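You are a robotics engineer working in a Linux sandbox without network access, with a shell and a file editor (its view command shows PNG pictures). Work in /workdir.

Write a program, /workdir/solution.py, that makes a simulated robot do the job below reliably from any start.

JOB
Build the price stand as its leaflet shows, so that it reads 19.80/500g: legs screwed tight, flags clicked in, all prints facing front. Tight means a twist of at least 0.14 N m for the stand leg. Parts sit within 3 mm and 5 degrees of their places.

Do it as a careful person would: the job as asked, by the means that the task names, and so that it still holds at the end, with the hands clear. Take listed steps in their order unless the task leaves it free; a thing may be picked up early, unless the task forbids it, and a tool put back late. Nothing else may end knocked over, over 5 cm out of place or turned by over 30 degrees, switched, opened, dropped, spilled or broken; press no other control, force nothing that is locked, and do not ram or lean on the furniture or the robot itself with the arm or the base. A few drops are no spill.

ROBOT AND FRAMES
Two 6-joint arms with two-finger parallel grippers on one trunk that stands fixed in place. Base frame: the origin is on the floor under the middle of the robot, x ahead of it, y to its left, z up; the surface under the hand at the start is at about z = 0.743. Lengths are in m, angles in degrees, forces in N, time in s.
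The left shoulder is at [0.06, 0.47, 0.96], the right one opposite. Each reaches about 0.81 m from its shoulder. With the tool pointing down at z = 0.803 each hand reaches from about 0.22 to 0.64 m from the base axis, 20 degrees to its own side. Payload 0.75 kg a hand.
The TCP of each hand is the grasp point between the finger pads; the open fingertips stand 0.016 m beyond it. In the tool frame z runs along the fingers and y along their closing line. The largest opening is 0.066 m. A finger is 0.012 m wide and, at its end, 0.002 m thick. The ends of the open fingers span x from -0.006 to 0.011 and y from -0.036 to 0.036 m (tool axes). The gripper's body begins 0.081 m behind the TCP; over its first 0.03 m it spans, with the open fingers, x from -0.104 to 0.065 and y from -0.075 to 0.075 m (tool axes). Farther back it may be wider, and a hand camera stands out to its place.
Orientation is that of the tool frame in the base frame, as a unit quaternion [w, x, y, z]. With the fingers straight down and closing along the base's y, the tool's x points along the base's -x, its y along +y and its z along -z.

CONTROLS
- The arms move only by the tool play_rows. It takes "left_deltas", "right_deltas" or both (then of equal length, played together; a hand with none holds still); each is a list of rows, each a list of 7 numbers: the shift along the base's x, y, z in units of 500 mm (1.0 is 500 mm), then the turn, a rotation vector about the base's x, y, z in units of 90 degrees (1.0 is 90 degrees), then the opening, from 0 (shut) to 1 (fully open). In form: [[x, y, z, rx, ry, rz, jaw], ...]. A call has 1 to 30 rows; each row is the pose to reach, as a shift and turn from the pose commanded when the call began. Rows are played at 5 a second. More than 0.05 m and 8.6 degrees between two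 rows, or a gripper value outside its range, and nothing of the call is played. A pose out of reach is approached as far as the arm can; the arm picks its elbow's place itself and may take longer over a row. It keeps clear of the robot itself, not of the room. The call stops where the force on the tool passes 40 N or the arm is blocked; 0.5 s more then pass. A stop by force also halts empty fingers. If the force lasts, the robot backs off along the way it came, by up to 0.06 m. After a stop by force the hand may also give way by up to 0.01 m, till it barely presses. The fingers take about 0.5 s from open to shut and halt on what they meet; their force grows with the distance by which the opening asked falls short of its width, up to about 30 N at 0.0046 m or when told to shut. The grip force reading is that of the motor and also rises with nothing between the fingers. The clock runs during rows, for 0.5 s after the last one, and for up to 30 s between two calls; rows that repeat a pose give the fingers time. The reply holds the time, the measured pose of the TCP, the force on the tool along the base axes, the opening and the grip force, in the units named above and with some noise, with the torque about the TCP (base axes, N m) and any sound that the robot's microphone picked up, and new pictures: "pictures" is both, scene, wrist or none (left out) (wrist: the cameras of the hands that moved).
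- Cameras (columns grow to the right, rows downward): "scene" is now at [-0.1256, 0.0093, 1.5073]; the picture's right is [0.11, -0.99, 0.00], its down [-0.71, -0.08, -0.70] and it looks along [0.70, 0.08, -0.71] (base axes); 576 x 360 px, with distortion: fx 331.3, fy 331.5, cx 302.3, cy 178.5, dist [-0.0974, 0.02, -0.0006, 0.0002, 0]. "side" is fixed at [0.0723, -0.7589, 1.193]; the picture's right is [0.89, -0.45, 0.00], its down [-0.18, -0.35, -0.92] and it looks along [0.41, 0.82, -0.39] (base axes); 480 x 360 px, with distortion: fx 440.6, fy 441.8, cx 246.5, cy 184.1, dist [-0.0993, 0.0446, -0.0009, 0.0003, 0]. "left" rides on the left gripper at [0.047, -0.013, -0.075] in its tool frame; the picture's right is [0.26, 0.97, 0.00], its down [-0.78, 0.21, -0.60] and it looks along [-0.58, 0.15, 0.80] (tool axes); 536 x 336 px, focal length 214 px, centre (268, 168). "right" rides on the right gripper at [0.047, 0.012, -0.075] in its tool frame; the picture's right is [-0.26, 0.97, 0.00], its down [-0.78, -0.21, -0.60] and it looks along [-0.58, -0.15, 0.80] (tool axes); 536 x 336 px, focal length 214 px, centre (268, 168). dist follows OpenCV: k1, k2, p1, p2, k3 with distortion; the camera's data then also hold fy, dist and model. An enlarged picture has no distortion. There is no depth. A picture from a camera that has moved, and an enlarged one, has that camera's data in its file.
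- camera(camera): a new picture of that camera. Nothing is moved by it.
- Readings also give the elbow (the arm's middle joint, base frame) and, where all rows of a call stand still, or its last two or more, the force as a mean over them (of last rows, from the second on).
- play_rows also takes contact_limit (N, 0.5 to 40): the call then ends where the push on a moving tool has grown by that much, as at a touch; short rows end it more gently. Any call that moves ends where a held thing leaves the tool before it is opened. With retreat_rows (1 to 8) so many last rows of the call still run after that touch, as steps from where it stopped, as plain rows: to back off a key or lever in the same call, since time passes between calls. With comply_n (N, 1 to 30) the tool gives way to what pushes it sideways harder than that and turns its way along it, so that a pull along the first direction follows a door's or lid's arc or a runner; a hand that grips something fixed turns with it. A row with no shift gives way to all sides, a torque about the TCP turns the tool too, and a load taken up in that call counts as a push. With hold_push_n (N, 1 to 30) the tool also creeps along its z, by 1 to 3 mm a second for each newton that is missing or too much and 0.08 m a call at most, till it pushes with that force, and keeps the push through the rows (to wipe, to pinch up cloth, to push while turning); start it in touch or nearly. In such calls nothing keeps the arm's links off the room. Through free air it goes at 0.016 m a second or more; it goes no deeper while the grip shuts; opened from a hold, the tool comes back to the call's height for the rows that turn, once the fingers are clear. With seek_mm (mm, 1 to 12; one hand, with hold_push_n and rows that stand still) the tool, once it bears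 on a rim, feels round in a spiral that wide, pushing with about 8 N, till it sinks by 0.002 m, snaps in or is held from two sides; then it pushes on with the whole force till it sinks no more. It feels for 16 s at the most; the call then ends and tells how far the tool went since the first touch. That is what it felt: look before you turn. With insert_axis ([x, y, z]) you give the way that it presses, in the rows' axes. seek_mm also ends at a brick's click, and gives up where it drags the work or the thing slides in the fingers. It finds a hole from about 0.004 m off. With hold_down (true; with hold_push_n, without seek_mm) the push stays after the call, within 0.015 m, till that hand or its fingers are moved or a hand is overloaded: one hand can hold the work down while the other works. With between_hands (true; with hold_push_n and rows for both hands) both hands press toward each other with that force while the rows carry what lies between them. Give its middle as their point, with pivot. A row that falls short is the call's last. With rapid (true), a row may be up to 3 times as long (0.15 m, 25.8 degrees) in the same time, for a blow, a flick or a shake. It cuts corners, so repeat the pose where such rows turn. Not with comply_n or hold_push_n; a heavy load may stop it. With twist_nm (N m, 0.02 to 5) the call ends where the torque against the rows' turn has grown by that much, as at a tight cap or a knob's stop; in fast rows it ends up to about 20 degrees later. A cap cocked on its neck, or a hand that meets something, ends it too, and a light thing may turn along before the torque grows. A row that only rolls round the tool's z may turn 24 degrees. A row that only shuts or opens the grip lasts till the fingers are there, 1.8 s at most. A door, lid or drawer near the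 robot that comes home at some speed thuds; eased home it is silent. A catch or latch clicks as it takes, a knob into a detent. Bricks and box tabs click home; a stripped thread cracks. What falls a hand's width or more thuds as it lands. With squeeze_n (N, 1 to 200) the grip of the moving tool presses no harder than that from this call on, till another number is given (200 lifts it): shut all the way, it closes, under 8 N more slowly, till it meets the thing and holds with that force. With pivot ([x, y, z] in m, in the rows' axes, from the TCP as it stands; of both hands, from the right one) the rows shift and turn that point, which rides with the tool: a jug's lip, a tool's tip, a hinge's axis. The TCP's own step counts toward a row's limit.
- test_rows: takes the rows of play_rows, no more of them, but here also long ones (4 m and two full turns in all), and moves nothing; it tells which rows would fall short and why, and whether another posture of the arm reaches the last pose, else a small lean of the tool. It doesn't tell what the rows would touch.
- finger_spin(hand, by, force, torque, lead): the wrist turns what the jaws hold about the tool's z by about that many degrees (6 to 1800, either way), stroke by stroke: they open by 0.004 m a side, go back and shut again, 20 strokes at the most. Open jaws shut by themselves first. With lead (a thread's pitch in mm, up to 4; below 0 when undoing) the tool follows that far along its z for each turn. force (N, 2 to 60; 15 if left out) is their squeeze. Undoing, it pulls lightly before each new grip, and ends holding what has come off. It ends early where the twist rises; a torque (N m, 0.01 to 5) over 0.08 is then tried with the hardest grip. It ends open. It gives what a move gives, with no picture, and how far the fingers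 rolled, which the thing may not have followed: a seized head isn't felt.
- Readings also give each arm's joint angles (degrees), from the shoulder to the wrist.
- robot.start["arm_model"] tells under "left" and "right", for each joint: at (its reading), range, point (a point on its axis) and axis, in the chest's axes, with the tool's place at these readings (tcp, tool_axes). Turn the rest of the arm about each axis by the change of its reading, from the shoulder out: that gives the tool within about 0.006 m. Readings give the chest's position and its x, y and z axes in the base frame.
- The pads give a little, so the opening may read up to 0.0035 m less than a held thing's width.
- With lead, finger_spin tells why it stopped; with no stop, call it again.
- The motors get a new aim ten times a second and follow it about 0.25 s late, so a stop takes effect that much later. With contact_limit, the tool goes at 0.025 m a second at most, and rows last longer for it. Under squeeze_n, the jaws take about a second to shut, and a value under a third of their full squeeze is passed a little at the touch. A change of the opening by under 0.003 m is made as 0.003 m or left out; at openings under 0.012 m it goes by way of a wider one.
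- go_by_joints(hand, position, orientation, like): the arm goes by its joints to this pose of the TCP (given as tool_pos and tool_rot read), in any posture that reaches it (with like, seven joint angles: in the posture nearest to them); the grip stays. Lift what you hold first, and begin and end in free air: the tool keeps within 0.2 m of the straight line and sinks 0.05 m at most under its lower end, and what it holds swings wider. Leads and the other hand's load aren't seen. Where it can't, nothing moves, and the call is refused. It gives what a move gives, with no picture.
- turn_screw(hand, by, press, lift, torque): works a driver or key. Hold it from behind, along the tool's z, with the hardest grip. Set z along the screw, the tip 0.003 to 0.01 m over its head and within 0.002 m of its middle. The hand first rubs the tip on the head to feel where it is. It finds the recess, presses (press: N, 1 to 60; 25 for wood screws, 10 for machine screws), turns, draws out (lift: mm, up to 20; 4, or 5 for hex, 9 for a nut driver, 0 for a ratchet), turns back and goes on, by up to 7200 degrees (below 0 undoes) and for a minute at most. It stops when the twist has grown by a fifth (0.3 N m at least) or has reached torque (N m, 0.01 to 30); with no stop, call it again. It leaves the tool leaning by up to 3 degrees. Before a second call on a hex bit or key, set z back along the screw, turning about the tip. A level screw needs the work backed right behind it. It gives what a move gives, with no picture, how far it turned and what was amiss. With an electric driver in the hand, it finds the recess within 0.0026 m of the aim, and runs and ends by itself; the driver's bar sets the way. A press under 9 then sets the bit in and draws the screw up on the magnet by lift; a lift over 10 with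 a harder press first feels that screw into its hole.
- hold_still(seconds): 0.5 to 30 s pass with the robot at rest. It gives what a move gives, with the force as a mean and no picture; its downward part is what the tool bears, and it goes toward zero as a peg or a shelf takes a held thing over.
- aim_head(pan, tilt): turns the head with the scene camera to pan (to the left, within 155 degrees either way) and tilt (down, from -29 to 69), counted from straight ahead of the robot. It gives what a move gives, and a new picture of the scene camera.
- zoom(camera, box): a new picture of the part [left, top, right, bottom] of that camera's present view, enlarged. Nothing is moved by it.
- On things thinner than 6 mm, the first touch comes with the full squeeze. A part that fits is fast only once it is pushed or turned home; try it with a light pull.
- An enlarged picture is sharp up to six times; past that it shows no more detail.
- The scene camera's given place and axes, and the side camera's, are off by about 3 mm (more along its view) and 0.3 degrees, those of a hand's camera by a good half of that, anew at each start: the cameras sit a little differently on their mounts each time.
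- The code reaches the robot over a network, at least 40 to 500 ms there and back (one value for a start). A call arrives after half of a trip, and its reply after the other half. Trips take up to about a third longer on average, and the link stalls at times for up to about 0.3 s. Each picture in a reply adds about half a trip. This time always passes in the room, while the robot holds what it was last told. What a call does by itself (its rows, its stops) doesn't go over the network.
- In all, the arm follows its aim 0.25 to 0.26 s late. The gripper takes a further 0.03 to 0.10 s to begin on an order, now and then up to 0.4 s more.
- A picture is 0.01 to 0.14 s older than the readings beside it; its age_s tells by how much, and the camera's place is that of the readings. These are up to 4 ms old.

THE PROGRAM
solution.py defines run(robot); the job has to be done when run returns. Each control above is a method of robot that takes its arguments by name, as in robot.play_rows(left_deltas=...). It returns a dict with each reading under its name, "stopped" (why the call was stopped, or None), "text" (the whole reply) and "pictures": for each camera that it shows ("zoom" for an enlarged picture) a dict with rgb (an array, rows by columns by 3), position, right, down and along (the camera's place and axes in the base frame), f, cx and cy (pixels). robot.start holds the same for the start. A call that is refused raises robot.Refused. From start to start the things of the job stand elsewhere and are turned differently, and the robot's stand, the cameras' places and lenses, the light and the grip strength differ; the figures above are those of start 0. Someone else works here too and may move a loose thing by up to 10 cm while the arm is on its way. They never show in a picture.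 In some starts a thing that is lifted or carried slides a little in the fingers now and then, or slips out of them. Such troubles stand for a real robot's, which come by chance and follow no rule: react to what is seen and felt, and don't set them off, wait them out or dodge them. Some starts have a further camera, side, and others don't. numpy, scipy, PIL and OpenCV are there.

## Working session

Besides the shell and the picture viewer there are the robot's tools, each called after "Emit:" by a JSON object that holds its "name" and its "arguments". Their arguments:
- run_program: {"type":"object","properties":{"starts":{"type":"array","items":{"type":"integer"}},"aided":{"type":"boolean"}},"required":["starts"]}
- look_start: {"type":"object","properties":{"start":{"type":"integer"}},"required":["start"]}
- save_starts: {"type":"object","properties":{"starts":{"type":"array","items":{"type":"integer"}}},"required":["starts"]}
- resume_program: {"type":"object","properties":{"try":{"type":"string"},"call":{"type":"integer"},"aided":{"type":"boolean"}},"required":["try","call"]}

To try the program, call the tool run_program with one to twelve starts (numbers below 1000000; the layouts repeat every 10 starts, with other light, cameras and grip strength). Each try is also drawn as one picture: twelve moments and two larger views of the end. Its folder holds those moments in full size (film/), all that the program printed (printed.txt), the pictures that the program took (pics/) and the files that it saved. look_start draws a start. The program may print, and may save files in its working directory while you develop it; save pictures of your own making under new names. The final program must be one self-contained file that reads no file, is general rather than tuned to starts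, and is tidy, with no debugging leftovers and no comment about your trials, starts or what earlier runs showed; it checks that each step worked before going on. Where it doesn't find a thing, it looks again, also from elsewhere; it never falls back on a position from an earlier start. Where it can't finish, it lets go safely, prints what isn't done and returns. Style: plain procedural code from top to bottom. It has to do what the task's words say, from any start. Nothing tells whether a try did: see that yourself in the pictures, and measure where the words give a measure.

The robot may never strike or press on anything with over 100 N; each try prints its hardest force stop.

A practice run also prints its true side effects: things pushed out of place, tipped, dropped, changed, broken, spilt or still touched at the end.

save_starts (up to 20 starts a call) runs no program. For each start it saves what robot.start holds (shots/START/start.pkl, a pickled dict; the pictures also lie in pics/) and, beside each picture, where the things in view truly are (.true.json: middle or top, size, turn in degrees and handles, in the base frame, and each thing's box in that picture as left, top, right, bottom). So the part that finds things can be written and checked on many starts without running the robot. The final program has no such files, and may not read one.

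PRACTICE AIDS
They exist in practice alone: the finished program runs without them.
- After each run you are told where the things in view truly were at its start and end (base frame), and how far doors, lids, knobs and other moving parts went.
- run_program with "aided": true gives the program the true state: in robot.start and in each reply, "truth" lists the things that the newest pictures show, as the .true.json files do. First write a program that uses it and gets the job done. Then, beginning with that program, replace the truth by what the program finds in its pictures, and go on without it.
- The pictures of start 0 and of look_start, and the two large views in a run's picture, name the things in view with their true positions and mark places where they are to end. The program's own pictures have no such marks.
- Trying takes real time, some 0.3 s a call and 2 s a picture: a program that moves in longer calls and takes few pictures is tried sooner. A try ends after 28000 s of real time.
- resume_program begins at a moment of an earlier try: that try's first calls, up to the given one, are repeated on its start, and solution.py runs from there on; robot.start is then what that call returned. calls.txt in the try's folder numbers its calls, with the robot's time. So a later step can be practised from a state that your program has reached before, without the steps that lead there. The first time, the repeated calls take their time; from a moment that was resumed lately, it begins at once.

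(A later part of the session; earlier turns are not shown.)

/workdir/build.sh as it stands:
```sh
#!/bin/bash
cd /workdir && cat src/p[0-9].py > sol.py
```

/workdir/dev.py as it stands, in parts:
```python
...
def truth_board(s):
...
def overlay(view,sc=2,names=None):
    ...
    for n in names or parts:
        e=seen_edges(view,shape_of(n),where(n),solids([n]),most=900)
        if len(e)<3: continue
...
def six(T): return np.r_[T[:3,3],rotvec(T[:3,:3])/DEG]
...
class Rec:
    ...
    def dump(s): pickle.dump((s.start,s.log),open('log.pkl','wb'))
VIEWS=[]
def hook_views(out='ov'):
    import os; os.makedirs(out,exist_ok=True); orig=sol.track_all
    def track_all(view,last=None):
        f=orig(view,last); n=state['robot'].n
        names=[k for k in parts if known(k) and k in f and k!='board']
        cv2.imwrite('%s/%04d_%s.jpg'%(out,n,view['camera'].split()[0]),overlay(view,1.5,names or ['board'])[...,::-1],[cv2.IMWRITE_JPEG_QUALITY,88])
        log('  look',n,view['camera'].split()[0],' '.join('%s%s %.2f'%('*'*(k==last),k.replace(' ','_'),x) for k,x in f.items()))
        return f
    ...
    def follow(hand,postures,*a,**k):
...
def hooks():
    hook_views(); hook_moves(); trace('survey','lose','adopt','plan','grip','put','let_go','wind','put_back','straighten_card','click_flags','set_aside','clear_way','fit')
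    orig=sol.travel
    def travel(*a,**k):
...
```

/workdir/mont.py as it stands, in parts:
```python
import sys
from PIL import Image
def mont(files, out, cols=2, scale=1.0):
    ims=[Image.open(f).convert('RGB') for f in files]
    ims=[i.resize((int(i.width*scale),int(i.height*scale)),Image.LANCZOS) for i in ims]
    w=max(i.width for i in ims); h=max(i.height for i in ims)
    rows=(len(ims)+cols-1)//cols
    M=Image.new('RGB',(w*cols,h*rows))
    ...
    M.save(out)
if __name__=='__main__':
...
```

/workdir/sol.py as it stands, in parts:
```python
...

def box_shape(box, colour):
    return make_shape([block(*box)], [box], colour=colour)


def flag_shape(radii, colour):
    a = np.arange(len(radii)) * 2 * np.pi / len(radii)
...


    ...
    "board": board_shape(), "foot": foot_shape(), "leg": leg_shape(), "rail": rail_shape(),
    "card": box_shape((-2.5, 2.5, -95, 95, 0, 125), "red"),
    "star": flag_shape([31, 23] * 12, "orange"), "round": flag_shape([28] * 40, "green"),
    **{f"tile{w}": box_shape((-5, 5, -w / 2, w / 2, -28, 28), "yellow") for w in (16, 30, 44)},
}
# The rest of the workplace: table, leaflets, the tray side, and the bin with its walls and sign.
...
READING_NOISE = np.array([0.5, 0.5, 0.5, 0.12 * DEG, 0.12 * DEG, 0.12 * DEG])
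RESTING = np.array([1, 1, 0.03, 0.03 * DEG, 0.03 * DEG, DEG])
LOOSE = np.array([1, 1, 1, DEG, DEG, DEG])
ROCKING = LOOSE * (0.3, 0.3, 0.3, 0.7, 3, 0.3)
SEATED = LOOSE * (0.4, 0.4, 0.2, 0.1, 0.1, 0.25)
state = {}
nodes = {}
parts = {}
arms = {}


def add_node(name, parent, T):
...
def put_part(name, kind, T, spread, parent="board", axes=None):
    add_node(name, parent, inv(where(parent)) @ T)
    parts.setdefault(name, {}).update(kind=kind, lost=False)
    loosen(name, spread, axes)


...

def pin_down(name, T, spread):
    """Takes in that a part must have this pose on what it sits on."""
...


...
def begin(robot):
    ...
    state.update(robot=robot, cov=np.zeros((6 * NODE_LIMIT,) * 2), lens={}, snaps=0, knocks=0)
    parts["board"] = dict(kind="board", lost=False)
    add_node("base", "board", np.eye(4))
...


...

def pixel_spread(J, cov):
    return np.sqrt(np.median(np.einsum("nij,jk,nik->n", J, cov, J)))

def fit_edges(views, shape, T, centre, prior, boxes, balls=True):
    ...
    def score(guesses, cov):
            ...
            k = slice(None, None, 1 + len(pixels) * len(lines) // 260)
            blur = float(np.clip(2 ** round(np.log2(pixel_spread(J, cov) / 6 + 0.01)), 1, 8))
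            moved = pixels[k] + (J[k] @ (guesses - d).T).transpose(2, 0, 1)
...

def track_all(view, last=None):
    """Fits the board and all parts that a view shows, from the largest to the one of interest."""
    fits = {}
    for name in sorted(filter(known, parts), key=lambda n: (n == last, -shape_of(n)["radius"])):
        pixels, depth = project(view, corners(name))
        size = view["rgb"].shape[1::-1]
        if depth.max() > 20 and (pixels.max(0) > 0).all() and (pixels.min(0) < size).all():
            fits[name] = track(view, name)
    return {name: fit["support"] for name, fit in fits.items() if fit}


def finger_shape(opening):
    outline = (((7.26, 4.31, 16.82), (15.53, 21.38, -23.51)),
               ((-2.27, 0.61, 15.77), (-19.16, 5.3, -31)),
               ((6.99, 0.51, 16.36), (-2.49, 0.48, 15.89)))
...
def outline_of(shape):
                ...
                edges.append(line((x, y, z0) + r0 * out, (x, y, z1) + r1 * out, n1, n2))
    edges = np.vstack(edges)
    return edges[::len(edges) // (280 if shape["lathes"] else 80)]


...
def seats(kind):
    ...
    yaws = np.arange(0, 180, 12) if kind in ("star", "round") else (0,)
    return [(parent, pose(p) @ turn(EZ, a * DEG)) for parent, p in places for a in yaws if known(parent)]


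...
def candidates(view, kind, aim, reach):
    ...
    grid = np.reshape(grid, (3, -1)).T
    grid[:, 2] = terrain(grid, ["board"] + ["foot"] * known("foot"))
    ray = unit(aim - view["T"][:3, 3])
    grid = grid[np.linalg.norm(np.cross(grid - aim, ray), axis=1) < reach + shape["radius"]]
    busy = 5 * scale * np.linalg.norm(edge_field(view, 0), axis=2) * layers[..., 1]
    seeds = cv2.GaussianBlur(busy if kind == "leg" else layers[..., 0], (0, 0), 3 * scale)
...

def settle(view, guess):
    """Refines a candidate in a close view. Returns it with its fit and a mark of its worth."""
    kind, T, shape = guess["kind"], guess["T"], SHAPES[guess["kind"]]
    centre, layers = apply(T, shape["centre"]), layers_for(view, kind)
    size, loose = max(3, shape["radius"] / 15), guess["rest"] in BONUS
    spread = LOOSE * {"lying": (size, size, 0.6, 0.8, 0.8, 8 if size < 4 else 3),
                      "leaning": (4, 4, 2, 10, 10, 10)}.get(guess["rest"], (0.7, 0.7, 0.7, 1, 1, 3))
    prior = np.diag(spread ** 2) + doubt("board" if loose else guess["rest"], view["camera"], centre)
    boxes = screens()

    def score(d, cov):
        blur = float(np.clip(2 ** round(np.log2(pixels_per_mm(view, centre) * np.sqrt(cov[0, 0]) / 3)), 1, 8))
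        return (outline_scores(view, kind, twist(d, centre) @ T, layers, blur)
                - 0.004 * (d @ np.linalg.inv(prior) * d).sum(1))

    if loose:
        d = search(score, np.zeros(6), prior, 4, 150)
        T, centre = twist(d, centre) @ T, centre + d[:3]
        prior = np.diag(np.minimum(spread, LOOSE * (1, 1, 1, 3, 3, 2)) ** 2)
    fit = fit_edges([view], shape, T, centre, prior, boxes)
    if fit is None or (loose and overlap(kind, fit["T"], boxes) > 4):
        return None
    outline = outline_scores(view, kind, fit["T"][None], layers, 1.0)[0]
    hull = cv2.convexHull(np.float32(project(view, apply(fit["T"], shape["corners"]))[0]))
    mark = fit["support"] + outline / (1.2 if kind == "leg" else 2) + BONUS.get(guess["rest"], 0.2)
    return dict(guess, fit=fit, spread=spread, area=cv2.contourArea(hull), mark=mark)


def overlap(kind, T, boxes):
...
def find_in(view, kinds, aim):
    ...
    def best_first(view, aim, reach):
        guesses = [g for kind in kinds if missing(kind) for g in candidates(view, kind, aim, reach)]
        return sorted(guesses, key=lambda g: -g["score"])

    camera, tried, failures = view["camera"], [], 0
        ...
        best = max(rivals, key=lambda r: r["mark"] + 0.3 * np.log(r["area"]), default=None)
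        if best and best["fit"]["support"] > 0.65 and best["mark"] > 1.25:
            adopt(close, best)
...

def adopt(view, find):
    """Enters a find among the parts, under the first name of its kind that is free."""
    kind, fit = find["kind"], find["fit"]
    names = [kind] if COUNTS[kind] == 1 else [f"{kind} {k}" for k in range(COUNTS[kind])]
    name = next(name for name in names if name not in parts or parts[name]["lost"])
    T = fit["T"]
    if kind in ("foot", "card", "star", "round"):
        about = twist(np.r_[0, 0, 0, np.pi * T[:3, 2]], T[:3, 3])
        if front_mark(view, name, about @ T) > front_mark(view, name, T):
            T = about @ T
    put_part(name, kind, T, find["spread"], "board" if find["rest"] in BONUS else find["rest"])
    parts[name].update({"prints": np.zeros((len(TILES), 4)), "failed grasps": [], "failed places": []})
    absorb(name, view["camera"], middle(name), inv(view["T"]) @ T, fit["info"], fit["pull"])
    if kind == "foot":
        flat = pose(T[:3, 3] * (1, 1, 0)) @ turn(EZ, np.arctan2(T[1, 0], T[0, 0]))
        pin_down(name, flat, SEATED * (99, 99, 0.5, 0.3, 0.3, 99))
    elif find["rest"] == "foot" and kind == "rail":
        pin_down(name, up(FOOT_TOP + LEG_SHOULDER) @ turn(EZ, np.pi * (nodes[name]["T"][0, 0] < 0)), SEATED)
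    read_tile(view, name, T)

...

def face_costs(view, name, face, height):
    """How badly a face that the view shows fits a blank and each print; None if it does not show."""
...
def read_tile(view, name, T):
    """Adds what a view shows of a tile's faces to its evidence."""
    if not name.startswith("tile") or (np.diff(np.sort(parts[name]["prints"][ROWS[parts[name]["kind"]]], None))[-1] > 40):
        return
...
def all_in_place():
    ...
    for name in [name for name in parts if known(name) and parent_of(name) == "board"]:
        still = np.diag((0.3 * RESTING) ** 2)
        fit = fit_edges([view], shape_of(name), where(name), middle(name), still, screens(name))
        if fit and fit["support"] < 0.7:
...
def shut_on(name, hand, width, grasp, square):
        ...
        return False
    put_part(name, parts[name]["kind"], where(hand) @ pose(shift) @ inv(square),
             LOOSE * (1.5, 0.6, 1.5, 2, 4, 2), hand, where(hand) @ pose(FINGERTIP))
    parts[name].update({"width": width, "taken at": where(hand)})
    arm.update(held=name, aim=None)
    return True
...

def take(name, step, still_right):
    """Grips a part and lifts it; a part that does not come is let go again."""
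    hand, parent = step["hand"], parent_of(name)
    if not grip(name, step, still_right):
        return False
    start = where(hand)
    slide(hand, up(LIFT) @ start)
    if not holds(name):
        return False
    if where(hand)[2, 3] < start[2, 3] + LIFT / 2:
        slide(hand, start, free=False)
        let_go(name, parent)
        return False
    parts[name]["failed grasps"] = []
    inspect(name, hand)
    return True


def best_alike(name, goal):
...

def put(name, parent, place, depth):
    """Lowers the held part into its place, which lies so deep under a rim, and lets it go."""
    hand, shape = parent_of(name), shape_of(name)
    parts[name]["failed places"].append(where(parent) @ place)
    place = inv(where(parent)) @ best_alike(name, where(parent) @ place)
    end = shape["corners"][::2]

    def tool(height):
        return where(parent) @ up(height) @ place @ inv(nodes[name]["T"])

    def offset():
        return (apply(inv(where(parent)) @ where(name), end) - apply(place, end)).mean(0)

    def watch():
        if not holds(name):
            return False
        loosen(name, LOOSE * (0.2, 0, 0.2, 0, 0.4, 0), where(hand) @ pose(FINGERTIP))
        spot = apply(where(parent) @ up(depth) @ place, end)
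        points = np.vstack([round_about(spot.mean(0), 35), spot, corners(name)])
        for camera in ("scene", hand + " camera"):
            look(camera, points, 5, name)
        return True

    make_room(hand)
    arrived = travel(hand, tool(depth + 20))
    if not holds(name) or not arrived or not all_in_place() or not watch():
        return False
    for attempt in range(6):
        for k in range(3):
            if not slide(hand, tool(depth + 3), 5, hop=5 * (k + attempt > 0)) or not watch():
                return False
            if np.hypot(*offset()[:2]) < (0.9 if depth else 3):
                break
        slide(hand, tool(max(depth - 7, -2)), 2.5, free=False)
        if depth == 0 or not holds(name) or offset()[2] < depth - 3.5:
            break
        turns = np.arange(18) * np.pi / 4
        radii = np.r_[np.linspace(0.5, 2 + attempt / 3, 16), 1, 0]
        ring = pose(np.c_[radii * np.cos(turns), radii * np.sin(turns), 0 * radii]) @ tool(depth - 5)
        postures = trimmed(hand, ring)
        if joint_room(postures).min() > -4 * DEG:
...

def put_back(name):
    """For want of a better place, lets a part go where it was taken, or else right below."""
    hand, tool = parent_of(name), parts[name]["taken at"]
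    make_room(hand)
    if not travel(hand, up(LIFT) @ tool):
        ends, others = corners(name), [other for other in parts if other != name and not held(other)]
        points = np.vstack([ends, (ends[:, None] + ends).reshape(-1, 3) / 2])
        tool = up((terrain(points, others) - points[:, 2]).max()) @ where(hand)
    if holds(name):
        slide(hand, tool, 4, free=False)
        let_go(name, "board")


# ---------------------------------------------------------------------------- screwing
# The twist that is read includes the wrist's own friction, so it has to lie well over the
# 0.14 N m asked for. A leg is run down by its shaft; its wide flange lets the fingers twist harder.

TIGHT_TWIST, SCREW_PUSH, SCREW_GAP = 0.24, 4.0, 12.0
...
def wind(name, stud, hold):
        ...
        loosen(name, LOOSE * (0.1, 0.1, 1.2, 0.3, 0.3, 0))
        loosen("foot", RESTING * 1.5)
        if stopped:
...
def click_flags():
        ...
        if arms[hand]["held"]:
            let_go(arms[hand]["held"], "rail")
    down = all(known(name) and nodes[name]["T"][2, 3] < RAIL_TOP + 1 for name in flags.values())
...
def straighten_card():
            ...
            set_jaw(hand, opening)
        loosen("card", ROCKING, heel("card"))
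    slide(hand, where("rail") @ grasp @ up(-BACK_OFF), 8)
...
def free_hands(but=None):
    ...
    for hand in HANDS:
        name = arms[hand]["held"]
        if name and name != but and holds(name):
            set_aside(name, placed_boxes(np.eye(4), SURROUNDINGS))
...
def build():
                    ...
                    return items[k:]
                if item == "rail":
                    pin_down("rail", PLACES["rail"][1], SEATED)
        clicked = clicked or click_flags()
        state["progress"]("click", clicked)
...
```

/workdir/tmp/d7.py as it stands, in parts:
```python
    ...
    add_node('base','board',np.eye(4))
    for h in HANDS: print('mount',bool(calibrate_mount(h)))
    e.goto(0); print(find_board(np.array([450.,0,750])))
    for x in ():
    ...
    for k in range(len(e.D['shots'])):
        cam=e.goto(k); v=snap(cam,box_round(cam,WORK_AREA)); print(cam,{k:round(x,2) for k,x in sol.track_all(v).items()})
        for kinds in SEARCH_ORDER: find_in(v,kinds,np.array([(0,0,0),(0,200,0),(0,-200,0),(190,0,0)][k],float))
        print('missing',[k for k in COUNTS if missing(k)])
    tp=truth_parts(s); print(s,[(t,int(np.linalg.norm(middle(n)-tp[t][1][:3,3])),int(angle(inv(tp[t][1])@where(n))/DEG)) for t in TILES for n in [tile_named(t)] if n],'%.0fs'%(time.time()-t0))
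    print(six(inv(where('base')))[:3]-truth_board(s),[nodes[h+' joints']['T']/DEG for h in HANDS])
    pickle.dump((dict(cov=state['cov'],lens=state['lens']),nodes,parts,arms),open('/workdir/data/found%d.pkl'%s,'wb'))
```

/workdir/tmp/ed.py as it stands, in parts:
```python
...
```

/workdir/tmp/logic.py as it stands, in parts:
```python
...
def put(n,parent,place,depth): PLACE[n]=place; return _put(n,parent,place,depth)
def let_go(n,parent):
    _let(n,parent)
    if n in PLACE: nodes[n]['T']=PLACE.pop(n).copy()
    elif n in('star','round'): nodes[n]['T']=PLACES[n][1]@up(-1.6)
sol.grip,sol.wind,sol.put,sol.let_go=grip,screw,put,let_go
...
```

```bash
cd /workdir && cp -r src tmp/src_ctx7a && cd tmp && cat > x1.py <<'E'
from ed import *
# ---- p1: card border, play table
rep('p1','''def flag_shape(radii, colour):''','''def card_shape():
    """The card with both sides of the thin gold line that runs round its print."""
    box, edges = (-2.5, 2.5, -95, 95, 0, 125), []
    for d in (-0.6, 0.6):
        edges += [line((-2.5, -90, z + d), (-2.5, 90, z + d), -EX, -EX) for z in (63, 122)]
        edges += [line((-2.5, y + d, 65), (-2.5, y + d, 120), -EX, -EX) for y in (-92, 92)]
    return make_shape([block(*box)] + edges, [box], colour="red")


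def flag_shape(radii, colour):''')
rep('p1','''def box_shape(box, colour):
    return make_shape([block(*box)], [box], colour=colour)
''','''def tile_shape(width):
    box = (-5, 5, -width / 2, width / 2, -28, 28)
    return make_shape([block(*box)], [box], colour="yellow")
''')
rep('p1','''    "card": box_shape((-2.5, 2.5, -95, 95, 0, 125), "red"),
    "star": flag_shape([31, 23] * 12, "orange"), "round": flag_shape([28] * 40, "green"),
    **{f"tile{w}": box_shape((-5, 5, -w / 2, w / 2, -28, 28), "yellow") for w in (16, 30, 44)},
}''','''    "star": flag_shape([31, 23] * 12, "orange"), "round": flag_shape([28] * 40, "green"),
    "card": card_shape(), **{f"tile{width}": tile_shape(width) for width in (16, 30, 44)},
}''')
# ---- p2
rep('p2','''RESTING = np.array([1, 1, 0.03, 0.03 * DEG, 0.03 * DEG, DEG])
LOOSE = np.array([1, 1, 1, DEG, DEG, DEG])
ROCKING = LOOSE * (0.3, 0.3, 0.3, 0.7, 3, 0.3)
SEATED = LOOSE * (0.4, 0.4, 0.2, 0.1, 0.1, 0.25)
''','''LOOSE = np.array([1, 1, 1, DEG, DEG, DEG])
SLIDING = LOOSE * (1, 1, 0, 0, 0, 1)
LYING = LOOSE * (99, 99, 0.3, 0.5, 0.5, 99)
# How far each kind of part can shift and rock about its lower end where it sits in a holder.
PLAY = {"leg": LOOSE * (0.2, 0.2, 2, 1.2, 1.2, 1), "rail": LOOSE * (0.4, 0.4, 0.15, 0.04, 0.04, 0.25),
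        "card": LOOSE * (0.3, 0.4, 0.2, 0.1, 2.5, 0.1),
        **dict.fromkeys(("star", "round"), LOOSE * (0.2, 0.2, 1.2, 1, 1, 6)),
        **dict.fromkeys(("tile16", "tile30", "tile44"), LOOSE * (0.3, 0.3, 0.2, 0.3, 0.3, 0.6))}
''')
func('p2','heel','''
def heel(kind, T):
    """The axes of a part at its lower end, about which it rocks when it stands."""
    return T @ up(SHAPES[kind]["corners"][0, 2])


def spread_at(centre, spread, axes):
    """The covariance at a centre of a spread along and about the given axes."""
    M = adjoint(pose(-centre) @ axes) * spread
    return M @ M.T
''')
rep('p2','''    parts.setdefault(name, {}).update(kind=kind, lost=False)
''','''    parts.setdefault(name, {}).update(kind=kind, lost=False, seated=False)
''')
func('p2','pin_down','''
def pin_down(name, parent, place, seated):
    """Takes in that a part has been left at a place: in a holder, or else loose on something."""
    kind = parts[name]["kind"]
    hang(name, parent)
    if seated:
        T = where(parent) @ place
        put_part(name, kind, T, PLAY[kind], parent, heel(kind, T))
        parts[name]["seated"] = True
    else:
        loosen(name, LOOSE * (1, 1, 3, 3, 3, 2))
        absorb(name, parent, middle(name), place, np.diag(LYING ** -2.0))
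''')
rep('p2','''parts["board"] = dict(kind="board", lost=False)''','''parts["board"] = dict(kind="board", lost=False, seated=False)''')
func('p2','track','''
def ways_to_shift(name, camera):
    """How a part may have moved unseen: as the node that gave way, its spread and its axes.
    A hand's camera sees too little of the board and the stand to tell that they have moved."""
    kind, centre, from_afar = parts[name]["kind"], pose(middle(name)), camera == "scene"
    if held(name):
        grip = where(parent_of(name)) @ pose(FINGERTIP - 4 * EZ)
        return [(name, LOOSE * spread, grip) for spread in ((2, 0.3, 2, 1.5, 3, 1.5), (5, 0.3, 5, 2, 12, 2))]
    if name == "board":
        return [("base", SLIDING * (2, 2, 0, 0, 0, 0.7), centre)] * from_afar
    if name == "foot":
        return [(name, 3 * SLIDING, centre)] * from_afar
    if parts[name]["seated"]:
        own = [(name, 1.5 * PLAY[kind] + LOOSE * (0, 0, 4, 0, 0, 0), heel(kind, where(name)))]
        return [("foot", 3 * SLIDING, centre)] * from_afar + own * from_afar if name == "rail" else own
    tipped = [(name, LOOSE * (2, 2, 2, 5, 5, 5), centre)] * (name != "rail")
    return [(name, LOOSE * (3, 3, 0.3, 0.3, 0.3, 3), centre)] + tipped


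def track(view, name):
    """Fits a part to a view, more freely if it seems to have shifted. None if it hardly shows."""
    camera, shape, boxes = view["camera"], printed_shape(name), screens(name)
    view["T"], T, centre = where(camera), where(name), middle(name)
    prior = doubt(name, camera, centre)
    fit = fit_edges([view], shape, T, centre, prior, boxes)
    if fit is None:
        return None
    if fit["support"] < (0.6 if name == "board" else 0.75) or fit["surprise"] > 20:
        for node, spread, axes in ways_to_shift(name, camera):
            again = fit_edges([view], shape, T, centre, prior + spread_at(centre, spread, axes), boxes)
            if again and again["support"] > 0.72 and again["surprise"] < 20 and (
                    again["support"] > fit["support"] + 0.15 or fit["surprise"] > 20):
                loosen(node, spread, axes)
                fit = again
                break
    if fit["support"] > 0.55 and fit["surprise"] < 30:
        if fit["support"] > 0.7:
            read_tile(view, name, fit["T"])
        absorb(name, camera, centre, inv(view["T"]) @ fit["T"], fit["info"], fit["pull"])
        view["T"] = where(camera)
    return fit
''')
func('p2','track_all','''
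def track_all(view, last=None):
    """Fits the board and the parts that a view shows, from the largest to the one of interest.
    Loose parts that stand by are landmarks for the hands' cameras only."""
    fits = {}
    for name in sorted(filter(known, parts), key=lambda n: (n == last, -shape_of(n)["radius"])):
        pixels, depth = project(view, corners(name))
        size = view["rgb"].shape[1::-1]
        shows = depth.max() > 20 and (pixels.max(0) > 0).all() and (pixels.min(0) < size).all()
        matters = name in (last, "board", "foot") or parts[name]["seated"] or view["camera"] != "scene"
        if shows and matters:
            fits[name] = track(view, name)
    return {name: fit["support"] for name, fit in fits.items() if fit}
''')
# ---- p5
rep('p5','''    edges = np.vstack(edges)
    return edges[::len(edges) // (280 if shape["lathes"] else 80)]''','''    edges = np.vstack(edges)
    edges = edges[(edges[:, 6:9] * edges[:, 9:]).sum(1) < 0.99]
    return edges[::len(edges) // (280 if shape["lathes"] else 80)]''')
rep('p5','''    return [(parent, pose(p) @ turn(EZ, a * DEG)) for parent, p in places for a in yaws if known(parent)]''',
'''    return [(parent, pose(p) @ turn(EZ, a * DEG)) for parent, p in places for a in yaws
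            if known(parent) and (parent != "rail" or parts["rail"]["seated"])]''')
rep('p5','''    grid[:, 2] = terrain(grid, ["board"] + ["foot"] * known("foot"))
''','''    grid[:, 2] = terrain(grid, ["board"] + ["foot"] * known("foot"))
    raised = np.c_[grid[:, :2], terrain(grid, ["rail"] * known("rail"))]
    grid = np.vstack([grid, raised[raised[:, 2] > grid[:, 2]]])
''')
func('p5','settle','''
def settle(view, guess):
    """Refines a candidate in a close view. Returns it with its fit and a mark of its worth."""
    kind, T, shape = guess["kind"], guess["T"], SHAPES[guess["kind"]]
    centre, layers, boxes = apply(T, shape["centre"]), layers_for(view, kind), screens()
    size, loose = max(3, shape["radius"] / 15), guess["rest"] in BONUS
    spread = LOOSE * ((size, size, 0.6, 0.8, 0.8, 8 if size < 4 else 3) if guess["rest"] == "lying"
                      else (4, 4, 2, 10, 10, 10))
    prior = doubt("board" if loose else guess["rest"], view["camera"], centre)
    prior += np.diag(spread ** 2) if loose else spread_at(centre, 1.5 * PLAY[kind], heel(kind, T))

    def score(d, cov):
        blur = power_of_two(pixels_per_mm(view, centre) * np.sqrt(cov[0, 0]) / 3)
        return (outline_scores(view, kind, twist(d, centre) @ T, layers, blur)
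                - 0.004 * (d @ np.linalg.inv(prior) * d).sum(1))

    if loose:
        d = search(score, np.zeros(6), prior, 4, 150)
        T, centre = twist(d, centre) @ T, centre + d[:3]
        prior = np.diag(np.minimum(spread, LOOSE * (1, 1, 1, 3, 3, 2)) ** 2)
    fit = fit_edges([view], shape, T, centre, prior, boxes)
    if fit is None or (loose and overlap(kind, fit["T"], boxes) > 4):
        return None
    outline = outline_scores(view, kind, fit["T"][None], layers, 1.0)[0]
    hull = cv2.convexHull(np.float32(project(view, apply(fit["T"], shape["corners"]))[0]))
    mark = fit["support"] + outline / (1.2 if kind == "leg" else 2) + BONUS.get(guess["rest"], 0.2)
    return dict(guess, fit=fit, spread=spread, outline=outline, area=cv2.contourArea(hull), mark=mark)
''')
rep('p2','''def pixel_spread(J, cov):''','''def power_of_two(blur):
    return float(np.clip(2 ** round(np.log2(blur + 0.01)), 1, 8))


def pixel_spread(J, cov):''')
rep('p2','''blur = float(np.clip(2 ** round(np.log2(pixel_spread(J, cov) / 6 + 0.01)), 1, 8))''','''blur = power_of_two(pixel_spread(J, cov) / 6)''')
rep('p5','''        return sorted(guesses, key=lambda g: -g["score"])
''','''        return sorted(guesses, key=lambda g: -g["score"] - (g["rest"] not in BONUS and g["score"] > 1.2))
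''')
rep('p5','''        if best and best["fit"]["support"] > 0.65 and best["mark"] > 1.25:''','''        if best and best["fit"]["support"] > 0.65 and best["mark"] > 1.25 and (
                best["outline"] > 0.8 or best["kind"] == "leg"):''')
func('p5','adopt','''
def adopt(view, find):
    """Enters a find among the parts, under the first name of its kind that is free."""
    kind, fit, rest = find["kind"], find["fit"], find["rest"]
    names = [kind] if COUNTS[kind] == 1 else [f"{kind} {k}" for k in range(COUNTS[kind])]
    name = next(name for name in names if name not in parts or parts[name]["lost"])
    ways = [np.eye(4), turn(EZ, np.pi)] if kind in ("foot", "card", "star", "round") else []
    about = max(ways, key=lambda way: front_mark(view, name, fit["T"] @ way), default=np.eye(4))
    T = fit["T"] @ about
    if kind == "foot":
        put_part(name, kind, pose(T[:3, 3] * (1, 1, 0)) @ turn(EZ, np.arctan2(T[1, 0], T[0, 0])), 5 * SLIDING)
    else:
        put_part(name, kind, T, find["spread"])
    if rest not in BONUS:
        pin_down(name, rest, inv(where(rest)) @ find["T"] @ about, True)
    parts[name].update({"prints": np.zeros((len(TILES), 4)), "failed grasps": [], "failed places": []})
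    absorb(name, view["camera"], middle(name), inv(view["T"]) @ T, fit["info"], fit["pull"])
    read_tile(view, name, T)
''')
rep('p5','''def face_costs(''','''def ink_edges(tile):
    """The outlines of the strokes on a tile's front; small lettering is left out."""
    ink, face = np.uint8(cv2.resize(PRINTS[tile, 56], None, fx=5, fy=5) > 0.5), FACES[0][0]
    edges = [np.zeros((0, 12))]
    for contour in cv2.findContours(ink, cv2.RETR_LIST, cv2.CHAIN_APPROX_NONE)[0] * (tile != "weight"):
        places = (contour[::10, 0] + 0.5 - np.array(ink.shape[::-1]) / 2) / (10, -10)
        points = apply(face, np.c_[places, np.zeros(len(places))])
        along = unit(np.roll(points, 1, 0) - np.roll(points, -1, 0))
        edges.append(np.c_[points, along, np.tile(face[:3, 2], (len(points), 2))])
    return np.vstack(edges)


INK = {tile: ink_edges(tile) for tile in TILES}


def best_reading(name):
    """The likeliest print of a tile and way round, and by how much it leads the next best."""
    rows = ROWS[parts[name]["kind"]]
    evidence = parts[name]["prints"][rows]
    row, flip = np.unravel_index(evidence.argmax(), evidence.shape)
    return list(TILES)[rows[row]], FLIPS[flip], np.diff(np.sort(evidence, None))[-1]


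def printed_shape(name):
    """The shape of a part; that of a tile that has been read takes in the edges of its print."""
    shape = shape_of(name)
    if name.startswith("tile"):
        tile, flip, lead = best_reading(name)
        if lead > 4:
            ink = (INK[tile].reshape(-1, 3) @ flip[:3, :3]).reshape(-1, 12)
            shape = dict(shape, edges=np.vstack([shape["edges"], ink]))
    return shape


def face_costs(''')
rep('p5','''    if not name.startswith("tile") or (np.diff(np.sort(parts[name]["prints"][ROWS[parts[name]["kind"]]], None))[-1] > 40):''',
'''    if not name.startswith("tile") or best_reading(name)[2] > 40:''')
# ---- p6
rep('p6','''np.diag((0.3 * RESTING) ** 2)''','''np.diag((0.3 * SLIDING) ** 2)''')
rep('p6','''fit = fit_edges([view], shape_of(name), where(name), middle(name), still, screens(name))''','''fit = fit_edges([view], printed_shape(name), where(name), middle(name), still, screens(name))''')
func('p6','take','''
def take(name, step, still_right):
    """Grips a part and lifts it; a part that does not come is let go again."""
    hand = step["hand"]
    if not grip(name, step, still_right):
        return False
    start = where(hand)
    slide(hand, up(LIFT) @ start)
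    if not holds(name):
        return False
    if where(hand)[2, 3] < start[2, 3] + LIFT / 2:
        slide(hand, start, free=False)
        let_go(name, *parts[name]["came from"])
        return False
    parts[name]["failed grasps"] = []
    inspect(name, hand)
    return True
''')
rep('p6','''    put_part(name, parts[name]["kind"], where(hand) @ pose(shift) @ inv(square),
             LOOSE * (1.5, 0.6, 1.5, 2, 4, 2), hand, where(hand) @ pose(FINGERTIP))
    parts[name].update({"width": width, "taken at": where(hand)})
''','''    part = parts[name]
    part.update({"width": width, "came from": (parent_of(name), nodes[name]["T"], part["seated"])})
    put_part(name, part["kind"], where(hand) @ pose(shift) @ inv(square),
             LOOSE * (1.5, 0.6, 1.5, 2, 4, 2), hand, where(hand) @ pose(FINGERTIP))
''')
func('p6','put','''
def put(name, parent, place, depth):
    """Lowers the held part into its place, which lies so deep under a rim, and lets it go."""
    hand, end = parent_of(name), shape_of(name)["corners"][::2]
    parts[name]["failed places"].append(where(parent) @ place)
    place = inv(where(parent)) @ best_alike(name, where(parent) @ place)

    def tool(height):
        return where(parent) @ up(height) @ place @ inv(nodes[name]["T"])

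    def offset():
        return (apply(inv(where(parent)) @ where(name), end) - apply(place, end)).mean(0)

    def watch():
        """Looks how the part lies in the fingers and over its place. False if it is gone."""
        if name not in parts or not holds(name):
            return False
        loosen(name, LOOSE * (0.2, 0, 0.2, 0, 0.4, 0), where(hand) @ pose(FINGERTIP))
        spot = apply(where(parent) @ up(depth) @ place, end)
        points = np.vstack([round_about(spot.mean(0), 35), spot, corners(name)])
        for camera in ("scene", hand + " camera"):
            look(camera, points, 5, name)
        return True

    def lower(height, reach):
        """Goes down to a height over the place, and feels round if something bears the part."""
        slide(hand, tool(height), 3, free=False)
        if depth and holds(name) and offset()[2] > max(height + 3.5, 3.5):
            turns, radii = np.arange(18) * np.pi / 4, np.r_[np.linspace(0.5, reach, 16), 1, 0]
            ring = pose(np.c_[radii * np.cos(turns), radii * np.sin(turns), 0 * radii])
            postures = trimmed(hand, ring @ tool(offset()[2] - 5))
            if joint_room(postures).min() > -4 * DEG:
                follow(hand, postures, free=False)
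            if parent != "board":
                loosen("foot", 0.5 * SLIDING)
        return name in parts and holds(name) and offset()[2] < max(height + 4, 4)

    make_room(hand)
    arrived = travel(hand, tool(depth + 20))
    if not holds(name) or not arrived or not all_in_place() or not watch():
        return False
    for attempt in range(6 if depth else 2):
        for k in range(3):
            if not slide(hand, tool(depth + 3), 5, hop=5 * (k + attempt > 0)) or not watch():
                return False
            if np.hypot(*offset()[:2]) < (0.9 if depth else 3):
                break
        down = all(lower(height, 2 + attempt / 3) for height in ((depth - 7, -3) if depth else (-2,)))
        if not watch():
            slide(hand, where(hand) @ up(-BACK_OFF), 8)
            return False
        if down and offset()[2] < 4:
            parts[name]["failed places"] = []
            let_go(name, parent, place, depth > 0)
            return True
    slide(hand, tool(depth + 20))
    return False
''')
func('p6','let_go','''
def let_go(name, parent, place, seated):
    """Stops pushing, opens the fingers and backs off; then looks whether the part has stayed."""
    hand, arm = parent_of(name), arms[parent_of(name)]
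    send({hand: [command_for(hand, stance(hand))]})
    pin_down(name, parent, place, seated)
    if parent != "board":
        loosen("foot", 0.3 * SLIDING)
    arm["held"] = None
    set_jaw(hand, parts[name]["width"] + 2 * FINGER_GAP + 12 * (name == "card"))
    slide(hand, where(hand) @ up(-BACK_OFF), 8)
    if not inspect(name, hand):
        lose(name)
''')
func('p6','put_back','''
def put_back(name):
    """For want of a better place, puts a part where it came from, or else down right below."""
    hand, (parent, place, seated) = parent_of(name), parts[name]["came from"]
    end = heel(parts[name]["kind"], where(parent) @ place)[:3, 3]
    depth = max(terrain(end[None], [parent])[0] - end[2], 6) if seated else 0
    for _ in range(3):
        if held(name) and state["search"]:
            survey()
        if held(name):
            put(name, parent, place, depth)
    if held(name):
        ends, others = corners(name), [other for other in parts if not held(other)]
        points = np.vstack([ends, (ends[:, None] + ends).reshape(-1, 3) / 2])
        slide(hand, up((terrain(points, others) - points[:, 2]).max()) @ where(hand), 4, free=False)
        let_go(name, "board", where(name), False)
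''')
rep('p6','''loosen("foot", RESTING * 1.5)''','''loosen("foot", 1.5 * SLIDING)''')
rep('p6','''            let_go(arms[hand]["held"], "rail")''','''            name = arms[hand]["held"]
            let_go(name, "rail", up(-1) @ PLACES[name][1], True)''')
rep('p6','''loosen("card", ROCKING, heel("card"))''','''pin_down("card", "rail", place, True)''')
rep('p7','''                if item == "rail":
                    pin_down("rail", PLACES["rail"][1], SEATED)
''','')
E
python3 x1.py && cd .. && grep -n "RESTING\|ROCKING\|SEATED\|taken at\|heel(" src/*.py dev.py tmp/logic.py
```

```text
src/p2.py:67:def heel(kind, T):
src/p2.py:154:        put_part(name, kind, T, PLAY[kind], parent, heel(kind, T))
src/p2.py:518:        own = [(name, 1.5 * PLAY[kind] + LOOSE * (0, 0, 4, 0, 0, 0), heel(kind, where(name)))]
src/p5.py:182:    prior += np.diag(spread ** 2) if loose else spread_at(centre, 1.5 * PLAY[kind], heel(kind, T))
src/p6.py:296:    end = heel(parts[name]["kind"], where(parent) @ place)[:3, 3]
```

```bash
cd /workdir && python3 - <<'E'
s=open('tmp/logic.py').read()
s=s.replace('''def let_go(n,parent):
    _let(n,parent)
    if n in PLACE: nodes[n]['T']=PLACE.pop(n).copy()
    elif n in('star','round'): nodes[n]['T']=PLACES[n][1]@up(-1.6)''','''def let_go(n,*a):
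    _let(n,*a)
    if n in PLACE: nodes[n]['T']=PLACE.pop(n).copy()
    elif n in('star','round'): nodes[n]['T']=PLACES[n][1]@up(-1.6)''')
open('tmp/logic.py','w').write(s)
s=open('dev.py').read()
s=s.replace('''        f=orig(view,last); n=state['robot'].n
''','''        n=state['robot'].n
        if SNAP[0]: pickle.dump((state['cov'].astype(np.float32),nodes,parts,arms,{k:view[k] for k in('f','cx','cy','camera')},last),open('%s/%04d.pkl'%(out,n),'wb'))
        f=orig(view,last)
''').replace('VIEWS=[]','VIEWS=[]; SNAP=[True]').replace("e=seen_edges(view,shape_of(n),where(n),solids([n]),most=900)","e=seen_edges(view,printed_shape(n),where(n),solids([n]),most=900)")
s+='''
def load_look(run,n):
    """state before look n of a run, and its view"""
    cov,no,pa,ar,v,last=pickle.load(open('/workdir/runs/%s/ov/%04d.pkl'%(run,n),'rb'))
    st=pickle.load(open('/workdir/runs/%s/ck_ready.pkl'%run,'rb'))[0]
    for a,b in ((state,st),(nodes,no),(parts,pa),(arms,ar)): a.clear(); a.update(b)
    state['cov']=cov.astype(float); return picture_of(run,n,v),last
def picture_of(run,n,v):
    best=None
    for f in glob.glob('/workdir/runs/%s/pics/*_zoom.json'%run):
        k=int(f.split('/')[-1].split('_')[0])
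        if n<=k<n+150:
            j=json.load(open(f))
            if abs(j['f']-v['f'])+abs(j['cx']-v['cx'])+abs(j['cy']-v['cy'])<0.3 and (best is None or k<best[0]): best=(k,f)
    return make_view(v['camera'],dict(v,rgb=cv2.imread(best[1][:-4]+'png')[...,::-1].copy()))
'''
open('dev.py','w').write(s)
s=open('tmp/d7.py').read()
s=s.replace("hook_views()\n","hook_views(); SNAP[0]=False\n_ad=sol.adopt\ndef adopt(v,f): AD.append('%s/%s %.2f/%.2f/%.2f'%(f['kind'],f['rest'][:3],f['fit']['support'],f['outline'],f['mark'])); _ad(v,f)\nAD=[]; sol.adopt=adopt\n")
s=s.replace("print(cam,{k:round(x,2) for k,x in sol.track_all(v).items()})","f=sol.track_all(v); print(cam,{k:round(x,2) for k,x in f.items() if x<0.75},end=' ')")
s=s.replace("print('missing',[k for k in COUNTS if missing(k)])","print('missing',[k for k in COUNTS if missing(k)],'weak',[a for a in AD if float(a.split('/')[-2])<1.05 or float(a.split('/')[-1])<1.45]); AD.clear()")
s=s.replace("for h in HANDS: print('mount',bool(calibrate_mount(h)))","assert all(calibrate_mount(h) for h in HANDS)").replace("print(find_board(np.array([450.,0,750])))","assert find_board(np.array([450.,0,750]))")
s=s.replace("    print(six(inv(where('base')))[:3]-truth_board(s),[nodes[h+' joints']['T']/DEG for h in HANDS])\n","")
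s=s.replace("[(t,int(np.linalg.norm(middle(n)-tp[t][1][:3,3])),int(angle(inv(tp[t][1])@where(n))/DEG)) for t in TILES for n in [tile_named(t)] if n]","' '.join('%s:%d/%d/%d'%(t,np.linalg.norm(middle(n)-tp[t][1][:3,3]),angle(inv(tp[t][1])@where(n))/DEG,best_reading(n)[2]) for t in TILES for n in [tile_named(t)] if n)")
open('tmp/d7.py','w').write(s)
E
./build.sh; (./py tmp/d7.py 30 31 32 33 34 > tmp/o1.txt 2>&1 &  ./py tmp/d7.py 35 36 37 38 39 > tmp/o2.txt 2>&1; wait); cat tmp/o1.txt tmp/o2.txt | cut -c1-260
```

```text
scene {} missing ['card', 'tile30'] weak ['leg/lyi 0.92/0.78/1.57', 'leg/lyi 0.81/0.62/1.33']
left camera {'star': 0.72, 'tile30 5': 0.54} missing ['card', 'tile30'] weak []
right camera {'round': 0.57} missing ['card', 'tile30'] weak []
left camera {} missing ['card'] weak []
30 yuan:0/0/25 one:1/1/3 nine:0/1/8 point:0/0/16 eight:1/0/0 zero:1/1/5 weight:0/0/6 three:0/0/11 five:0/0/12 seven:0/0/22 42s
scene {} missing ['card'] weak ['leg/lyi 0.88/0.64/1.41', 'leg/lyi 0.81/0.56/1.27']
left camera {'leg 0': 0.75, 'tile30 7': 0.73} missing ['card'] weak []
right camera {'round': 0.66, 'leg 1': 0.73} missing ['card'] weak []
left camera {'leg 1': 0.7} missing ['card'] weak []
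31 yuan:0/0/15 one:0/0/30 nine:2/3/9 point:0/0/15 eight:1/0/11 zero:0/0/15 weight:0/0/5 three:0/0/12 five:0/0/12 seven:0/0/23 39s
scene {} missing ['card'] weak ['leg/lyi 0.86/0.60/1.36', 'leg/lyi 0.86/0.57/1.34']
left camera {'star': 0.72, 'tile30 5': 0.45} missing ['card'] weak []
right camera {'leg 0': 0.72} missing ['card'] weak []
left camera {'board': 0.63, 'leg 0': 0.7} missing ['card'] weak []
32 yuan:1/0/3 one:0/1/12 nine:0/0/1 point:0/0/16 eight:0/0/4 zero:1/1/15 weight:0/0/7 three:0/0/12 five:0/0/11 seven:0/0/21 41s
scene {} missing [] weak ['card/boa 1.00/0.87/1.63', 'leg/lyi 0.91/0.80/1.57', 'leg/lyi 0.93/0.75/1.55']
left camera {'card': 0.7} missing [] weak []
right camera {'round': 0.71, 'tile30 0': 0.74, 'tile30 7': 0.74} missing [] weak []
left camera {'foot': 0.65, 'round': 0.65, 'leg 1': 0.74} missing [] weak []
33 yuan:0/7/31 one:4/0/15 nine:0/0/11 point:0/0/15 eight:0/0/18 zero:0/0/19 weight:0/0/7 three:0/0/12 five:0/0/12 seven:0/0/23 34s
scene {} missing [] weak ['card/boa 1.00/0.86/1.63', 'leg/lyi 0.87/0.67/1.43', 'leg/lyi 0.91/0.80/1.58']
left camera {'card': 0.65, 'star': 0.72} missing [] weak []
right camera {} missing [] weak []
left camera {'board': 0.66} missing [] weak []
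34 yuan:0/0/14 one:0/0/16 nine:0/9/11 point:0/0/14 eight:0/1/10 zero:0/1/5 weight:0/0/6 three:0/0/12 five:0/0/11 seven:0/0/25 33s
scene {} missing [] weak ['card/boa 0.99/0.89/1.64', 'leg/lyi 0.81/0.65/1.35', 'leg/lyi 0.88/0.72/1.48']
left camera {} missing [] weak []
right camera {'round': 0.71} missing [] weak []
right camera {} missing [] weak []
35 yuan:0/0/2 one:0/1/3 nine:6/174/0 point:0/0/17 eight:0/0/10 zero:1/0/4 weight:0/0/6 three:0/0/11 five:0/0/11 seven:8/2/24 36s
scene {} missing ['card'] weak ['leg/lyi 0.92/0.76/1.55', 'leg/lyi 0.83/0.66/1.39']
left camera {'star': 0.68, 'leg 1': 0.73} missing ['card'] weak []
right camera {'round': 0.68, 'tile30 7': 0.72} missing ['card'] weak []
left camera {} missing ['card'] weak []
36 yuan:0/0/15 one:2/5/3 nine:0/0/3 point:0/0/15 eight:0/0/4 zero:1/179/0 weight:0/0/7 three:0/0/12 five:0/0/12 seven:0/0/25 40s
scene {} missing [] weak ['card/boa 1.00/0.84/1.61', 'leg/lyi 0.89/0.73/1.49', 'leg/lyi 0.88/0.75/1.50']
left camera {'board': 0.71, 'card': 0.62, 'star': 0.69, 'leg 0': 0.74} missing [] weak []
right camera {'card': 0.72} missing [] weak []
left camera {} missing [] weak []
37 yuan:0/0/6 one:1/0/13 nine:0/0/1 point:0/0/15 eight:0/1/4 zero:3/0/3 weight:0/0/6 three:0/0/12 five:0/0/11 seven:0/0/24 37s
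scene {} missing ['card'] weak ['leg/lyi 0.90/0.74/1.52', 'leg/lyi 0.91/0.74/1.53']
left camera {} missing ['card'] weak []
right camera {} missing ['card'] weak []
left camera {} missing ['card'] weak []
38 yuan:0/0/5 one:0/0/3 nine:0/0/0 point:0/0/13 eight:0/0/5 zero:0/17/22 weight:0/0/7 three:0/0/12 five:0/0/12 seven:0/0/24 43s
scene {} missing [] weak ['card/boa 1.00/0.94/1.67', 'leg/lyi 0.91/0.81/1.59', 'leg/lyi 0.84/0.67/1.40']
left camera {'card': 0.7, 'leg 0': 0.74} missing [] weak []
right camera {'card': 0.67, 'tile30 1': 0.6} missing [] weak []
left camera {'board': 0.73} missing [] weak []
39 yuan:0/0/15 one:0/0/5 nine:0/0/3 point:0/0/15 eight:0/0/1 zero:0/0/16 weight:0/0/7 three:0/0/13 five:0/0/6 seven:0/0/25 31s
```

```bash
cd /workdir && python3 - <<'E'
import sys; sys.path.insert(0,'tmp')
from ed import *
rep('p5','''best["outline"] > 0.8 or best["kind"] == "leg"):''','''best["outline"] > 0.85 or not best["kind"].startswith("tile")):''')
E
rm -f tmp/w/ov/*; ./py tmp/d7.py 32 | cut -c1-200; ls tmp/w/ov; python3 mont.py tmp/a.png 2 1.1 $(ls tmp/w/ov/*.jpg | sed -n '2,5p')
```

```text
scene {} missing [] weak ['card/boa 1.00/0.76/1.58', 'leg/lyi 0.86/0.61/1.36', 'leg/lyi 0.85/0.57/1.33']
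left camera {'card': 0.73, 'tile30 5': 0.49} missing [] weak []
right camera {'leg 0': 0.71, 'tile30 0': 0.74} missing [] weak []
left camera {'board': 0.64, 'foot': 0.41, 'leg 0': 0.69, 'tile30 3': 0.44} missing [] weak []
32 yuan:0/0/3 one:1/1/12 nine:0/0/0 point:0/0/16 eight:0/0/5 zero:0/1/15 weight:0/0/6 three:0/0/12 five:0/0/11 seven:0/0/21 32s
0008_scene.jpg
0026_left.jpg
0027_right.jpg
0028_left.jpg
```

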